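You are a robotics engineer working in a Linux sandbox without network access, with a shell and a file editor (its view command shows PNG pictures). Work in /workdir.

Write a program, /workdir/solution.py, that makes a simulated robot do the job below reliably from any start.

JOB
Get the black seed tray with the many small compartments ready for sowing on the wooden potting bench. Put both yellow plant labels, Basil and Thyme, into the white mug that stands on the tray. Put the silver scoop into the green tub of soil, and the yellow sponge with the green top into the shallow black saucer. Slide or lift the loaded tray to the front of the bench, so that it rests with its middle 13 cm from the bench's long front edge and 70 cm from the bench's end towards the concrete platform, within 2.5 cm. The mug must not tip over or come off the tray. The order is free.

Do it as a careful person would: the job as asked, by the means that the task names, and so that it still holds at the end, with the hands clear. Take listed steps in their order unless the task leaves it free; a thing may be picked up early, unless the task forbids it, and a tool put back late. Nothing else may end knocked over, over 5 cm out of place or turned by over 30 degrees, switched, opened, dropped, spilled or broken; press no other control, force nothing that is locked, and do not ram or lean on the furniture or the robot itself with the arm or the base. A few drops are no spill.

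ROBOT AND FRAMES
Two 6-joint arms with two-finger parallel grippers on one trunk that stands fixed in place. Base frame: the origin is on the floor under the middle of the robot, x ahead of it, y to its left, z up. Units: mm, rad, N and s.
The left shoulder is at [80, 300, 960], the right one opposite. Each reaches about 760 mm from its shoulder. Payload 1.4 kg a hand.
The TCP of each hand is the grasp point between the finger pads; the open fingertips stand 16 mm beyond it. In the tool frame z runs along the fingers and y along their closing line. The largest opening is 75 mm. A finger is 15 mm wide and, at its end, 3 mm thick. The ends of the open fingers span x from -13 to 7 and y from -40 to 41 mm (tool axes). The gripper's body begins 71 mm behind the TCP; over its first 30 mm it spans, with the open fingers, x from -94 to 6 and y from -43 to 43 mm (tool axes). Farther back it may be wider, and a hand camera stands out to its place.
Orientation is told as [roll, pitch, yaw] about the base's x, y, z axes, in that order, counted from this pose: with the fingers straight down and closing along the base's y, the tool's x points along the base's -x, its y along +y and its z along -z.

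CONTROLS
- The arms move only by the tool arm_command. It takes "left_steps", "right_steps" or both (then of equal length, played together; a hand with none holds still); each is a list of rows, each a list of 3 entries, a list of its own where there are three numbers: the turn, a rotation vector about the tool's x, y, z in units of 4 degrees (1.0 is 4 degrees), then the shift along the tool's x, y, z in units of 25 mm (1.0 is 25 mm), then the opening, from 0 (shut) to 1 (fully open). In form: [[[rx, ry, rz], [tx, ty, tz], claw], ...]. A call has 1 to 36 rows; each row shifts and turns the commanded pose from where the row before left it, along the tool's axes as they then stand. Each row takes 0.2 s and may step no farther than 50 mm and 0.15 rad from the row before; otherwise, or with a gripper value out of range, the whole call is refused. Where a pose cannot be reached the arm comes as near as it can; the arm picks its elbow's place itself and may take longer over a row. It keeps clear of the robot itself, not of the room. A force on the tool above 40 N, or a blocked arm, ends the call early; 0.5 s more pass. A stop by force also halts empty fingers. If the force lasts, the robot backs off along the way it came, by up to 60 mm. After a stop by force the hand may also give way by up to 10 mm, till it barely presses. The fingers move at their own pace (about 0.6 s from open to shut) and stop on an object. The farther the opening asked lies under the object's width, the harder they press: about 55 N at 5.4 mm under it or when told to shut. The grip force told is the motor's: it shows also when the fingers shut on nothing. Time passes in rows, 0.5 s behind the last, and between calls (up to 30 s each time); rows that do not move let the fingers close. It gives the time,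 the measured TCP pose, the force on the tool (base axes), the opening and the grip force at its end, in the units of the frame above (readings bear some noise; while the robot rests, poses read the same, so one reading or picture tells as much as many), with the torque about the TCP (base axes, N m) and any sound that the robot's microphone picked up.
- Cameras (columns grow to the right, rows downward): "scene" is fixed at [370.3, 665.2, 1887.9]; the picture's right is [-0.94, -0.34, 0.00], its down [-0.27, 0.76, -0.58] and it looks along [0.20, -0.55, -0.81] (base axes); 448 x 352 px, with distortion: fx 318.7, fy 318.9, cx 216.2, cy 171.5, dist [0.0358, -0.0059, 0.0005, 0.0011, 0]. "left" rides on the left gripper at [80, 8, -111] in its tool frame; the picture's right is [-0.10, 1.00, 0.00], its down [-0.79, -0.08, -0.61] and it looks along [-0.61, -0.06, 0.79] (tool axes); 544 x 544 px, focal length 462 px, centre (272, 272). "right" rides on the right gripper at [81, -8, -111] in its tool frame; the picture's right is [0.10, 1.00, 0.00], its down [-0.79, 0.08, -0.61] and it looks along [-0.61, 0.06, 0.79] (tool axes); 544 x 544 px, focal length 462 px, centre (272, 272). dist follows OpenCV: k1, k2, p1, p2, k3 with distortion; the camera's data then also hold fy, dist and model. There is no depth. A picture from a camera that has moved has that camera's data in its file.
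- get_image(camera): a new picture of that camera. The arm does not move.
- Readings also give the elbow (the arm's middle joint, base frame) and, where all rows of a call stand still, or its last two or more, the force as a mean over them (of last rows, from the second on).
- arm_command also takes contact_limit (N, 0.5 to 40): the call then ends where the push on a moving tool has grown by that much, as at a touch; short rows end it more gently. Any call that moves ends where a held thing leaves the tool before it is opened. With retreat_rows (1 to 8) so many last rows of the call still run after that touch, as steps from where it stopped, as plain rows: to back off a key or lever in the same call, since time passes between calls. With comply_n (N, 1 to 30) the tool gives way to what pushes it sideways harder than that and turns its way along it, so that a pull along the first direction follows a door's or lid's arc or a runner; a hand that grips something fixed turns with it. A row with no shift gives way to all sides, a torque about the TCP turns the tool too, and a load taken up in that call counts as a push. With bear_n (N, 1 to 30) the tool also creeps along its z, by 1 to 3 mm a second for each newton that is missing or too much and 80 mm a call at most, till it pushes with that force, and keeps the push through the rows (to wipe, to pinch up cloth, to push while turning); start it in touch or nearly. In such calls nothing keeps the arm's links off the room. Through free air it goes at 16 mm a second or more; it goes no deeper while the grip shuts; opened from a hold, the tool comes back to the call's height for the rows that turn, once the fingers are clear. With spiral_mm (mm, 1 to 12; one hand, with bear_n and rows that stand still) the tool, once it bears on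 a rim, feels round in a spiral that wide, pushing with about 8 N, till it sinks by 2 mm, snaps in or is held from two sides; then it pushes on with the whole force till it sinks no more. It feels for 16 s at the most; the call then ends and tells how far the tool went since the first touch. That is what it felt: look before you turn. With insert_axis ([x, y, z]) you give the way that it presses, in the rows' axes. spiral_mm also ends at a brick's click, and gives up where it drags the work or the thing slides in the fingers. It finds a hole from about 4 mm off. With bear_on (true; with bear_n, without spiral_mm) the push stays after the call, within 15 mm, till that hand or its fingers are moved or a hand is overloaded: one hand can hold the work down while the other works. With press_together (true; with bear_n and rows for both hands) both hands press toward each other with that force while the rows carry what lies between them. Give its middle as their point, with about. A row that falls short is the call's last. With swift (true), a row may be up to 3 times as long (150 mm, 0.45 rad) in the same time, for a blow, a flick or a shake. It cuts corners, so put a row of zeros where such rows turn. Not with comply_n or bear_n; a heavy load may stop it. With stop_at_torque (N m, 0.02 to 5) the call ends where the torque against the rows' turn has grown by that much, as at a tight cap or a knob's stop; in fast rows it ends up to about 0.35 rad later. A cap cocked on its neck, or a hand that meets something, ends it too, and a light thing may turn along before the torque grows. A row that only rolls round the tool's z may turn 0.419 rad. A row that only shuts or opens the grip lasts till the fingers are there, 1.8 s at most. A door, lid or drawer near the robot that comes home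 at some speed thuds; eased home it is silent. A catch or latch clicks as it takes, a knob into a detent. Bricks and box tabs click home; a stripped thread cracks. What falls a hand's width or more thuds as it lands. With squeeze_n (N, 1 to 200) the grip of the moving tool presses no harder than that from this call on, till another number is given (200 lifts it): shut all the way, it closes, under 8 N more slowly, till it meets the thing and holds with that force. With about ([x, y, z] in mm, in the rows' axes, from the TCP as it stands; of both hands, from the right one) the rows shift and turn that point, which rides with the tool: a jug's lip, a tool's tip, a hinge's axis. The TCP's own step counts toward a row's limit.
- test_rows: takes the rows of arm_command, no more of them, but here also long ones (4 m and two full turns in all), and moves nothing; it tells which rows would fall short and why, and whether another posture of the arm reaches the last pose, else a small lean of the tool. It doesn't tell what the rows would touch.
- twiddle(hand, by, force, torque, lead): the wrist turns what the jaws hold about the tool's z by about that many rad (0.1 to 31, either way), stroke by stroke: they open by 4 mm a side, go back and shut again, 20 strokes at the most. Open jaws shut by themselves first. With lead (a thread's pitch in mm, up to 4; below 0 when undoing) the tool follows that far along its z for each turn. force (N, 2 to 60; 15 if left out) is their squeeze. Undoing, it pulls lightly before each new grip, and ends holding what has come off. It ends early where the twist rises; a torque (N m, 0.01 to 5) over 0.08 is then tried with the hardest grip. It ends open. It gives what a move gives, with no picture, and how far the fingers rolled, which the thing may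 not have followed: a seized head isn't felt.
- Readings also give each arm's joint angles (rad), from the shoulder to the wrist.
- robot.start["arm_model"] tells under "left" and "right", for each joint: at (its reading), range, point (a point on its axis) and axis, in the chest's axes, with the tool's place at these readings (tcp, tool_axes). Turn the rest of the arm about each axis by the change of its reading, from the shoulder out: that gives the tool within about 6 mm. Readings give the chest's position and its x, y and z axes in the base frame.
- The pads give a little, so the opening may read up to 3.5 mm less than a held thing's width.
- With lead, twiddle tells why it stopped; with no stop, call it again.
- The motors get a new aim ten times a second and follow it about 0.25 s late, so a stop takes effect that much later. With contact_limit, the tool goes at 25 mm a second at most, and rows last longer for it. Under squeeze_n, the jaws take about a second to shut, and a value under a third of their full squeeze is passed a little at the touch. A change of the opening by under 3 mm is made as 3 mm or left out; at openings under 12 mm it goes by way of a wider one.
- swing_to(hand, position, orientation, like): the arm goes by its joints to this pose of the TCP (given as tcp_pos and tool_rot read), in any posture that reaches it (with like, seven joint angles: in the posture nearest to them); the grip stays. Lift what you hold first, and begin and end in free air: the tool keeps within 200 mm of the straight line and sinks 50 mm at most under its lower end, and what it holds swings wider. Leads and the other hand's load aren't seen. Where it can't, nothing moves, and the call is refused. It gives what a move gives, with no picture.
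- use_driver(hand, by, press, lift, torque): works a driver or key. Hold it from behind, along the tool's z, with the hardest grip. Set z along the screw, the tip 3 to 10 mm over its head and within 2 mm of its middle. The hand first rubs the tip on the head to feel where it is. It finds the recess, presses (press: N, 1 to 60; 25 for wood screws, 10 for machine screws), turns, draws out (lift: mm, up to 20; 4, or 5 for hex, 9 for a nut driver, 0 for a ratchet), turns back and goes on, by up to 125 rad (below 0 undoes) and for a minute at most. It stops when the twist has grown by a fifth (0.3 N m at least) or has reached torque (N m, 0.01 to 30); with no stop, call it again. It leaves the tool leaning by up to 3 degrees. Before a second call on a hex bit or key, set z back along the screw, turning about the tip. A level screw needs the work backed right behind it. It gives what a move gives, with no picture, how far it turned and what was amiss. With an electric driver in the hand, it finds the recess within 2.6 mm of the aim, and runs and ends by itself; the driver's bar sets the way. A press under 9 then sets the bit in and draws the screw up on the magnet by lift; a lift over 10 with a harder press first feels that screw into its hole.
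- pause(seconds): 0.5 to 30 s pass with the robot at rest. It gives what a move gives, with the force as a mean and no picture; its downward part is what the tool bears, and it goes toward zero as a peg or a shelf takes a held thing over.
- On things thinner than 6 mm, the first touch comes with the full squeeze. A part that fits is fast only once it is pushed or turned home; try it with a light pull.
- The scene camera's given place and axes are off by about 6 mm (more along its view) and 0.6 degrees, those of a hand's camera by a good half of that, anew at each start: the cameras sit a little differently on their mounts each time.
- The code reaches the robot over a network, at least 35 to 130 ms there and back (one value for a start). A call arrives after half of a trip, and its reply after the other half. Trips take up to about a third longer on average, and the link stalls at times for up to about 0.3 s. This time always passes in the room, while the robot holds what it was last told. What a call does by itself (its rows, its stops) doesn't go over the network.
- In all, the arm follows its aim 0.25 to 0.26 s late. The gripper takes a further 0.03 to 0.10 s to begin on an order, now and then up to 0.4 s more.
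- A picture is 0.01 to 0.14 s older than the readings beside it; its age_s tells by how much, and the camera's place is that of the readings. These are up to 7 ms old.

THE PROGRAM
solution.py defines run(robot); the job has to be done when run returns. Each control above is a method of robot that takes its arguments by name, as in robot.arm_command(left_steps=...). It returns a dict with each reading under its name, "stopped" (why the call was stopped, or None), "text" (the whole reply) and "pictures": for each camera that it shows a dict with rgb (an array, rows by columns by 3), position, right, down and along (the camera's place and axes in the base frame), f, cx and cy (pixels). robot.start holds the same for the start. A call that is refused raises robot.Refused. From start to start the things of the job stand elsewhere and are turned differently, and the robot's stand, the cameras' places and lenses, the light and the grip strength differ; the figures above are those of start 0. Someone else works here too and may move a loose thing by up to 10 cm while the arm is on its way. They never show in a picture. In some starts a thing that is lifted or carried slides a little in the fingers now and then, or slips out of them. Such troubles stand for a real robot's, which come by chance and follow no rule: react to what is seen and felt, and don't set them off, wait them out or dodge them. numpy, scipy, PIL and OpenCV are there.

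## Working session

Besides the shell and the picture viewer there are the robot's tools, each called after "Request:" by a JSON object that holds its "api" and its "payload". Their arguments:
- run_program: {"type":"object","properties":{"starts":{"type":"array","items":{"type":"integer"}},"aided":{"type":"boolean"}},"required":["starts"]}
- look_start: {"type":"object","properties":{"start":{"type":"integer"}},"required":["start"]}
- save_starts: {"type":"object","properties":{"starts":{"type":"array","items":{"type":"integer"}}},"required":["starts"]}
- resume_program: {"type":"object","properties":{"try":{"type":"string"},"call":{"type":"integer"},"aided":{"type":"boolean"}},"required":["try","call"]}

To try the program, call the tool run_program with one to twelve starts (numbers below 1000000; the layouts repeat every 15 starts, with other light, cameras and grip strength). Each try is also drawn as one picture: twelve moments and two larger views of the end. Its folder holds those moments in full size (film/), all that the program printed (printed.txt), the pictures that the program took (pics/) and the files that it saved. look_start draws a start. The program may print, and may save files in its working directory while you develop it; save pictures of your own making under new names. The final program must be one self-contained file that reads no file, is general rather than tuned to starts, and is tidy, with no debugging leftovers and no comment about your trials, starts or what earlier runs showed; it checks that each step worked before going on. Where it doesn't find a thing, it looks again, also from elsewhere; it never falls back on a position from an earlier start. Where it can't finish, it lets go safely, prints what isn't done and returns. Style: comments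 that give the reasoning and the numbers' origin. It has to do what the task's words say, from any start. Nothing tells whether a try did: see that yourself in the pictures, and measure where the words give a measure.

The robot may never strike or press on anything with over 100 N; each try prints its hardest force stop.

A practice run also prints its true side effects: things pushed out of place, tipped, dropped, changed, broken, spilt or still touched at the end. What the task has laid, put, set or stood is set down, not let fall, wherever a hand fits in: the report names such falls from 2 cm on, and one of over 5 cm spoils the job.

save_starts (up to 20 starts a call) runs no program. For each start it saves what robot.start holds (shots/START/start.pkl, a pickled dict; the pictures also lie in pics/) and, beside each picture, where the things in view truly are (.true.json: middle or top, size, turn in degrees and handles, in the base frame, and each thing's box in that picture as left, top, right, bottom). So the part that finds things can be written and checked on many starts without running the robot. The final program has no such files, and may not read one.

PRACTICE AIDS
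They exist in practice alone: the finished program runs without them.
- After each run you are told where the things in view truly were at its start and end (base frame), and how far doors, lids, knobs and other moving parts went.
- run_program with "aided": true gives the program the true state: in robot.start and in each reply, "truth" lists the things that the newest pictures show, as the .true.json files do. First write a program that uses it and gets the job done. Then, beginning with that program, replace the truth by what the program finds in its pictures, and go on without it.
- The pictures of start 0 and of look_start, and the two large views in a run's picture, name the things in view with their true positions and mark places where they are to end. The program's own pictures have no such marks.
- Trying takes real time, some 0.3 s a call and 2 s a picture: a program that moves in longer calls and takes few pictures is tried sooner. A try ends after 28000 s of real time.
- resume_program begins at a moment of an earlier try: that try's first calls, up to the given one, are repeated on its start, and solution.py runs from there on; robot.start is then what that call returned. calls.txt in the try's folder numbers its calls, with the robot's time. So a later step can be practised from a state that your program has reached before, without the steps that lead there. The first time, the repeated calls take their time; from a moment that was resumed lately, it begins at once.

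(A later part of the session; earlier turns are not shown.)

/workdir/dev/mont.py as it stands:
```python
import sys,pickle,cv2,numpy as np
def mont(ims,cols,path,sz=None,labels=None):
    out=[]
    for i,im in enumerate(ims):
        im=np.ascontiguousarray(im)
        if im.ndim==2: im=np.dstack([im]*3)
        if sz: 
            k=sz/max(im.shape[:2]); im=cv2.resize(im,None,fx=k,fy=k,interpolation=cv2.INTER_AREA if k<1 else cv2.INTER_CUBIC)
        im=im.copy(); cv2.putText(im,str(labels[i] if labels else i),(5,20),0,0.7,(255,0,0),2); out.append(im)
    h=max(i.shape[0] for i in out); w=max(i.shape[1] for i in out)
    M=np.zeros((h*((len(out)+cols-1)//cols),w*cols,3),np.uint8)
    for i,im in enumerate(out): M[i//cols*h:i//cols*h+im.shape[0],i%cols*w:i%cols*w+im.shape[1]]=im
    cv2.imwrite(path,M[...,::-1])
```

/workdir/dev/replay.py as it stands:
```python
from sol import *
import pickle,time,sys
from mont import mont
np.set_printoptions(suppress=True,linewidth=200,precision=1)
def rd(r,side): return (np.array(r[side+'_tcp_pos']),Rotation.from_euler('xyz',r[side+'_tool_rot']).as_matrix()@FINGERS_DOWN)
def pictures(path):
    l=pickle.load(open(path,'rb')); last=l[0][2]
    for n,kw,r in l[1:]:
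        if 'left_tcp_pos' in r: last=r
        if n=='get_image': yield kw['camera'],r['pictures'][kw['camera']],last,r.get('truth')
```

Request:
{"api": "run_program", "payload": {"starts": [15,18], "aided": true}}

```text
start 15: the program ran to its end; ended at 227 s after 104 calls; force stops 0; side effects: none; picture: runs/009_start15/film.png
truly, at the start (base frame, mm): plant label middle [510.0, -170.0, 883.0], turned 0.0 degrees; enamel mug middle [601.0, 26.0, 970.0], turned 0.0 degrees; plant label middle [495.0, -239.0, 881.0], turned 7.0 degrees; soil scoop middle [495.0, 390.0, 901.0], turned 90.0 degrees; green soil tub middle [683.0, 428.0, 926.0], turned -93.0 degrees; sponge middle [623.0, -177.0, 896.0]; black pot saucer middle [658.0, -400.0, 892.0], turned -89.0 degrees; seed tray middle [606.0, 71.0, 905.0], turned 6.0 degrees; potting bench top top [760.0, -130.0, 880.0], turned -90.0 degrees; hand brush middle [540.0, -550.0, 919.0], turned -88.0 degrees; left potting bench drawer middle [680.0, 193.0, 741.0], slid to 0.0 (shut 0.0, open 385.0); right potting bench drawer middle [680.0, -452.0, 741.0], slid to -0.0 (shut 0.0, open 385.0)
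truly, at the end (base frame, mm): plant label middle [584.0, 25.0, 977.0], turned -61.0 degrees; enamel mug middle [601.0, 26.0, 970.0], turned 0.0 degrees; plant label middle [582.0, 23.0, 977.0], turned -61.0 degrees; soil scoop middle [495.0, 390.0, 901.0], turned 90.0 degrees; green soil tub middle [683.0, 428.0, 926.0], turned -93.0 degrees; sponge middle [623.0, -177.0, 896.0]; black pot saucer middle [658.0, -400.0, 892.0], turned -89.0 degrees; seed tray middle [606.0, 71.0, 905.0], turned 6.0 degrees; potting bench top top [760.0, -130.0, 880.0], turned -90.0 degrees; hand brush middle [540.0, -550.0, 919.0], turned -88.0 degrees
truly, parts that move: left potting bench drawer slides from 0 (shut) to 385 (open) mm: 0 at the start, 0 to 0 on the way, 0 at the end; right potting bench drawer slides from 0 (shut) to 385 (open) mm: -0 at the start, -0 to -0 on the way, -0 at the end; desk fan speed dial turns from 0 (shut) to 120 (open) degrees: 0 at the start, 0 to 0 on the way, 0 at the end; desk fan vanes turns from 0 (shut) to 180 (open) degrees: 0 at the start, 0 to 0 on the way, 0 at the end; small spray bottle trigger turns from 0 (shut) to 20 (open) degrees: -0 at the start, -0 to -0 on the way, -0 at the end
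[8.9, 1.4, 5.4] open 75.0 0.1 None []
shut t 128.7 true [ 503.7 -128.8  895.8] read-aim [-1.5 -2.1  4.1] [-0.2 -0.  -0.3] roll -0.9 F [-0.4, -0.9, 1.7] open 61.0 21.7 None []
lifted t 131.3 true [ 503.4 -129.7  944.3] read-aim [-1.7 -0.9  2.8] [ 0.2 -0.5 -0.3] roll -0.5 F [-6.4, -1.9, -2.9] open 61.0 21.5 None []
confirm mug [-0.5 -1.6  0. ] 0.43 False
above t 153.7 true [ 591.9   32.1 1110.8] read-aim [-0.8 -2.9  2.3] [-0.2  0.1 -0.1] roll -0.0 F [-2.7, -2.2, 0.6] open 61.0 21.5 None []
  above mug [585.  26. 970.] truth [(array([  8.,   2., 103.]), 63, [1026.0, 1120.0]), (array([ -90., -265.,  -89.]), 0, [880.0, 882.0])] believed [ 8.8  4.5 98.1]
inside t 162.3 true [ 592.6   34.2 1035.2] read-aim [-1.2  0.3  8. ] [-0.1 -0.3  0.3] roll -0.0 F [1.2, 0.6, 1.4] open 61.0 21.5 None []
  inside mug [585.  26. 970.] truth [(array([ 9.,  6., 28.]), 64, [950.0, 1045.0]), (array([ -90., -265.,  -89.]), 0, [880.0, 882.0])] believed [10.3  7.2 22.5]
  released mug [585.  26. 970.] truth [(array([-2., -2.,  6.]), 52, [934.0, 1018.0]), (array([ -90., -265.,  -89.]), 0, [880.0, 882.0])] believed None
label plan [38.   0.  15.5] 75 -52.5
label refit [ 0.1  0.  -0.4] 0.99 True
over t 178.6 true [ 485.3 -198.9  906.9] read-aim [-0.8  2.7 -1.3] [-0.   0.4  0.2] roll 0.2 F [1.5, 1.5, 0.9] open 75.0 0.1 None []
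down t 180.8 true [ 486.3 -200.7  894.6] read-aim [-0.4  1.8  9.9] [-0.   0.1  0.2] roll -0.3 F [8.6, 4.3, 8.2] open 75.0 0.1 None []
shut t 186.7 true [ 482.  -201.5  894.5] read-aim [-4.7  1.   9.6] [ 0.1  0.5 -0. ] roll 0.1 F [2.2, 1.9, 4.4] open 10.0 24.2 None []
lifted t 189.6 true [ 485.5 -199.3  942.8] read-aim [-0.3  0.5  2.3] [ 0.2 -0.1 -0.2] roll -0.2 F [-6.5, -2.6, -1.7] open 10.0 24.2 None []
confirm mug [0.2 1.6 0. ] 0.46 False
above t 200.3 true [ 569.6   20.3 1114.2] read-aim [-0.4 -1.5  3.2] [-0.2 -0.2 -0.2] roll -0.2 F [-0.7, -1.8, -0.5] open 10.0 23.5 None []
  above mug [585.  26. 970.] truth [(array([-2., -2.,  6.]), 52, [934.0, 1018.0]), (array([  5.,   2., 164.]), 75, [1083.0, 1185.0])] believed [ -7.3  -5.  103.7]
inside t 206.6 true [ 569.5   20.5 1029.1] read-aim [0.2 0.1 7. ] [-0.  -0.3  0.2] roll -0.0 F [1.3, 0.6, 2.1] open 10.0 24.4 None []
  inside mug [585.  26. 970.] truth [(array([-2., -2.,  6.]), 52, [934.0, 1018.0]), (array([ 6.,  3., 79.]), 75, [998.0, 1100.0])] believed [-7.6 -4.6 18.4]
  released mug [585.  26. 970.] truth [(array([-1., -1.,  7.]), 53, [934.0, 1020.0]), (array([-3., -3.,  7.]), 53, [933.0, 1020.0])] believed None

start 18: the program ran to its end; ended at 221 s after 105 calls; force stops 0; side effects: none; picture: runs/009_start18/film.png
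truly, at the start (base frame, mm): plant label middle [510.0, -170.0, 882.0], turned 0.0 degrees; enamel mug middle [581.0, 59.0, 970.0], turned 0.0 degrees; plant label middle [491.0, -259.0, 881.0], turned -7.0 degrees; soil scoop middle [481.0, 447.0, 901.0], turned 88.0 degrees; green soil tub middle [667.0, 399.0, 926.0], turned -88.0 degrees; sponge middle [602.0, -130.0, 896.0]; black pot saucer middle [630.0, -350.0, 892.0], turned 0.0 degrees; seed tray middle [586.0, 104.0, 905.0], turned 6.0 degrees; potting bench top top [760.0, -130.0, 880.0], turned -90.0 degrees; hand brush middle [540.0, -550.0, 919.0], turned -88.0 degrees; left potting bench drawer middle [680.0, 193.0, 741.0], slid to 0.0 (shut 0.0, open 385.0); right potting bench drawer middle [680.0, -452.0, 741.0], slid to -0.0 (shut 0.0, open 385.0)
truly, at the end (base frame, mm): plant label middle [564.0, 58.0, 977.0], turned -60.0 degrees; enamel mug middle [581.0, 59.0, 970.0], turned 0.0 degrees; plant label middle [563.0, 56.0, 977.0], turned -58.0 degrees; soil scoop middle [481.0, 447.0, 901.0], turned 88.0 degrees; green soil tub middle [667.0, 399.0, 926.0], turned -88.0 degrees; sponge middle [602.0, -130.0, 896.0]; black pot saucer middle [630.0, -350.0, 892.0], turned 0.0 degrees; seed tray middle [586.0, 104.0, 905.0], turned 6.0 degrees; potting bench top top [760.0, -130.0, 880.0], turned -90.0 degrees; hand brush middle [540.0, -550.0, 919.0], turned -88.0 degrees
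truly, parts that move: left potting bench drawer slides from 0 (shut) to 385 (open) mm: 0 at the start, 0 to 0 on the way, 0 at the end; right potting bench drawer slides from 0 (shut) to 385 (open) mm: -0 at the start, -0 to -0 on the way, -0 at the end; desk fan speed dial turns from 0 (shut) to 120 (open) degrees: 0 at the start, 0 to 0 on the way, 0 at the end; desk fan vanes turns from 0 (shut) to 180 (open) degrees: 0 at the start, 0 to 0 on the way, 0 at the end; small spray bottle trigger turns from 0 (shut) to 20 (open) degrees: -0 at the start, -0 to -0 on the way, -0 at the end
-0.4 F [8.8, 2.1, 5.5] open 75.0 0.0 None []
shut t 128.0 true [ 504.6 -130.2  896.1] read-aim [-1.3 -1.8  3.1] [-0.1  0.4 -0.2] roll -0.3 F [5.5, 0.6, 3.3] open 61.0 22.4 None []
lifted t 130.6 true [ 505.9 -131.4  944.8] read-aim [-0.2 -0.8  3.2] [ 0.3 -0.6 -0.1] roll -0.6 F [-7.1, -2.5, -1.8] open 61.0 21.6 None []
confirm mug [ 1.4 -1.9  0. ] 0.31 False
above t 151.7 true [ 575.4   62.9 1111.3] read-aim [-1.5 -3.8  0.9] [-0.4  0.2  0.2] roll 0.0 F [-3.3, -4.0, -1.0] open 61.0 21.6 None []
  above mug [565.  59. 970.] truth [(array([ 11.,   2., 103.]), 64, [1025.0, 1120.0]), (array([ -74., -318.,  -89.]), 0, [880.0, 882.0])] believed [ 9.4  5.  98.6]
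inside t 158.2 true [ 575.3   65.4 1030.1] read-aim [ 0.6 -1.3 11.7] [ 0.5 -1.  -0.1] roll 0.0 F [0.2, 0.0, 2.0] open 61.0 22.1 None []
  inside mug [565.  59. 970.] truth [(array([12.,  5., 22.]), 63, [944.0, 1039.0]), (array([ -74., -318.,  -89.]), 0, [880.0, 882.0])] believed [ 9.8  8.6 17.4]
  released mug [565.  59. 970.] truth [(array([-2., -2.,  6.]), 52, [934.0, 1018.0]), (array([ -74., -318.,  -89.]), 0, [880.0, 882.0])] believed None
label plan [36.7  0.  16. ] 75 -52.5
label refit [0.1 0.  0.1] 0.97 True
over t 173.6 true [ 490.8 -223.7  909.6] read-aim [-0.  -0.4  1.7] [ 0.1 -0.2  0.1] roll -0.2 F [0.0, -0.5, 1.0] open 75.0 0.0 None []
down t 176.0 true [ 492.3 -223.4  895.1] read-aim [ 1.4 -0.5 12.9] [ 0.2 -0.9  0.2] roll -0.7 F [2.1, -0.1, 6.0] open 75.0 0.1 None []
shut t 179.2 true [ 488.7 -223.5  894.7] read-aim [-2.2 -0.7 12.4] [ 0.2 -0.3 -0.3] roll -0.1 F [3.9, 0.6, 7.0] open 61.1 21.4 None []
lifted t 182.0 true [ 490.4 -223.5  942.9] read-aim [-0.4 -0.2  2. ] [ 0.1 -0.4 -0.2] roll -0.4 F [-6.4, -1.4, -1.9] open 61.1 21.5 None []
confirm mug [0.  0.5 0. ] 0.42 True
above t 195.2 true [ 552.5   48.1 1109.4] read-aim [-0.2 -3.6  3.8] [ 0.4 -0.2  0.4] roll 0.0 F [-3.3, -3.7, -2.0] open 61.1 20.9 None []
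  above mug [565.  59. 970.] truth [(array([-2., -2.,  6.]), 52, [934.0, 1018.0]), (array([ -5.,  -7., 105.]), 74, [1024.0, 1127.0])] believed [-7.5 -4.7 99.8]
inside t 201.5 true [ 553.    49.8 1029.1] read-aim [ 1.  -0.3  8.7] [ 0.5 -0.6 -0.2] roll -0.0 F [0.5, 0.2, 2.0] open 61.1 21.4 None []
  inside mug [565.  59. 970.] truth [(array([4., 2., 9.]), 59, [933.0, 1026.0]), (array([-3., -5., 25.]), 75, [944.0, 1047.0])] believed [-6.4 -3.3 19.6]
  released mug [565.  59. 970.] truth [(array([-1., -1.,  7.]), 53, [934.0, 1020.0]), (array([-2., -3.,  7.]), 53, [934.0, 1021.0])] believed None
```

```bash
cd /workdir/dev; cat ../runs/009_start15/printed.txt | cut -c1-250; ls ../runs/009_start15/pics | tail -30; python3 - <<'E'
from replay import *
P=list(pictures('../runs/009_start15/log.pkl'))[22:]
mont([p[1]['rgb'] for p in P],5,'a.png',380)
for p in P: print(p[0],[(x['centre'],x['yaw'],x['tilt']) for x in (p[3] if isinstance(p[3],list) else p[3]['things']) if x['name']=='plant label'])
E
```

```text
tray [599.4  73.    6.1] 0.83
mug [581.5  27.8   0. ] 0.57
sponge [ 617.3 -175.9   60.2] 0.99
saucer [ 651.2 -398.8    0. ] 0.93
tub [676.5 431.    0. ] 0.78
scoop [489.  392.3  90.5] 0.8
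brush [ 528.7 -557.    88. ] 0.7
labels [array([ 490. , -237.6,   96.9]), array([ 505.6, -168.8,   90.5])] 0.98
label plan [39.3  0.  16.6] 75 -52.5
label refit [-0.5  0.6 -0.5] 0.95 True
over t 123.1 true [ 505.4 -128.9  909.7] read-aim [ 0.  -2.1 -7.3] [-0.5  0.8 -0.1] roll -0.1 F [4.9, 0.8, 0.2] open 75.0 0.1 None []
down t 125.5 true [ 505.5 -128.8  896.2] read-aim [ 0.3 -2.1  4.5] [-0.3  0.  -0.2] roll -0.8 F [8.9, 1.4, 5.4] open 75.0 0.1 None []
shut t 128.7 true [ 503.7 -128.8  895.8] read-aim [-1.5 -2.1  4.1] [-0.2 -0.  -0.3] roll -0.9 F [-0.4, -0.9, 1.7] open 61.0 21.7 None []
lifted t 131.3 true [ 503.4 -129.7  944.3] read-aim [-1.7 -0.9  2.8] [ 0.2 -0.5 -0.3] roll -0.5 F [-6.4, -1.9, -2.9] open 61.0 21.5 None []
confirm mug [-0.5 -1.6  0. ] 0.43 False
above t 153.7 true [ 591.9   32.1 1110.8] read-aim [-0.8 -2.9  2.3] [-0.2  0.1 -0.1] roll -0.0 F [-2.7, -2.2, 0.6] open 61.0 21.5 None []
  above mug [585.  26. 970.] truth [(array([  8.,   2., 103.]), 63, [1026.0, 1120.0]), (array([ -90., -265.,  -89.]), 0, [880.0, 882.0])] believed [ 8.8  4.5 98.1]
inside t 162.3 true [ 592.6   34.2 1035.2] read-aim [-1.2  0.3  8. ] [-0.1 -0.3  0.3] roll -0.0 F [1.2, 0.6, 1.4] open 61.0 21.5 None []
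  inside mug [585.  26. 970.] truth [(array([ 9.,  6., 28.]), 64, [950.0, 1045.0]), (array([ -90., -265.,  -89.]), 0, [880.0, 882.0])] believed [10.3  7.2 22.5]
  released mug [585.  26. 970.] truth [(array([-2., -2.,  6.]), 52, [934.0, 1018.0]), (array([ -90., -265.,  -89.]), 0, [880.0, 882.0])] believed None
label plan [38.   0.  15.5] 75 -52.5
label refit [ 0.1  0.  -0.4] 0.99 True
over t 178.6 true [ 485.3 -198.9  906.9] read-aim [-0.8  2.7 -1.3] [-0.   0.4  0.2] roll 0.2 F [1.5, 1.5, 0.9] open 75.0 0.1 None []
down t 180.8 true [ 486.3 -200.7  894.6] read-aim [-0.4  1.8  9.9] [-0.   0.1  0.2] roll -0.3 F [8.6, 4.3, 8.2] open 75.0 0.1 None []
shut t 186.7 true [ 482.  -201.5  894.5] read-aim [-4.7  1.   9.6] [ 0.1  0.5 -0. ] roll 0.1 F [2.2, 1.9, 4.4] open 10.0 24.2 None []
lifted t 189.6 true [ 485.5 -199.3  942.8] read-aim [-0.3  0.5  2.3] [ 0.2 -0.1 -0.2] roll -0.2 F [-6.5, -2.6, -1.7] open 10.0 24.2 None []
confirm mug [0.2 1.6 0. ] 0.46 False
above t 200.3 true [ 569.6   20.3 1114.2] read-aim [-0.4 -1.5  3.2] [-0.2 -0.2 -0.2] roll -0.2 F [-0.7, -1.8, -0.5] open 10.0 23.5 None []
  above mug [585.  26. 970.] truth [(array([-2., -2.,  6.]), 52, [934.0, 1018.0]), (array([  5.,   2., 164.]), 75, [1083.0, 1185.0])] believed [ -7.3  -5.  103.7]
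inside t 206.6 true [ 569.5   20.5 1029.1] read-aim [0.2 0.1 7. ] [-0.  -0.3  0.2] roll -0.0 F [1.3, 0.6, 2.1] open 10.0 24.4 None []
  inside mug [585.  26. 970.] truth [(array([-2., -2.,  6.]), 52, [934.0, 1018.0]), (array([ 6.,  3., 79.]), 75, [998.0, 1100.0])] believed [-7.6 -4.6 18.4]
  released mug [585.  26. 970.] truth [(array([-1., -1.,  7.]), 53, [934.0, 1020.0]), (array([-3., -3.,  7.]), 53, [933.0, 1020.0])] believed None
064_left.json
064_left.png
069_right.json
069_right.png
078_right.json
078_right.png
082_left.json
082_left.png
087_right.json
087_right.png
088_left.json
088_left.png
095_left.json
095_left.png
099_left.json
099_left.png
101_right.json
101_right.png
110_right.json
110_right.png
112_left.json
112_left.png
116_right.json
116_right.png
117_left.json
117_left.png
121_left.json
121_left.png
125_left.json
125_left.png
right [([510.0, -170.0, 883.0], 0.0, 2), ([495.0, -239.0, 881.0], 7.0, 0)]
right [([509.0, -170.0, 931.0], 0.0, 2), ([495.0, -239.0, 881.0], 7.0, 0)]
left [([509.0, -170.0, 931.0], 0.0, 2), ([495.0, -239.0, 881.0], 7.0, 0)]
right [([593.0, 28.0, 1073.0], -57.0, 63), ([495.0, -239.0, 881.0], 7.0, 0)]
left [([593.0, 28.0, 1073.0], -57.0, 63), ([495.0, -239.0, 881.0], 7.0, 0)]
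left [([594.0, 32.0, 998.0], -56.0, 64), ([495.0, -239.0, 881.0], 7.0, 0)]
left [([583.0, 24.0, 976.0], -63.0, 52), ([495.0, -239.0, 881.0], 7.0, 0)]
right [([583.0, 24.0, 976.0], -63.0, 52), ([495.0, -239.0, 881.0], 7.0, 0)]
right [([583.0, 24.0, 976.0], -63.0, 52), ([488.0, -181.0, 929.0], 6.0, 0)]
left [([583.0, 24.0, 976.0], -63.0, 52), ([489.0, -181.0, 929.0], 6.0, 0)]
right [([583.0, 24.0, 976.0], -63.0, 52), ([590.0, 28.0, 1134.0], -58.0, 75)]
left [([583.0, 24.0, 976.0], -63.0, 52), ([590.0, 28.0, 1134.0], -58.0, 75)]
left [([583.0, 24.0, 976.0], -63.0, 52), ([591.0, 29.0, 1049.0], -58.0, 75)]
left [([584.0, 25.0, 977.0], -61.0, 53), ([582.0, 23.0, 977.0], -61.0, 53)]
```

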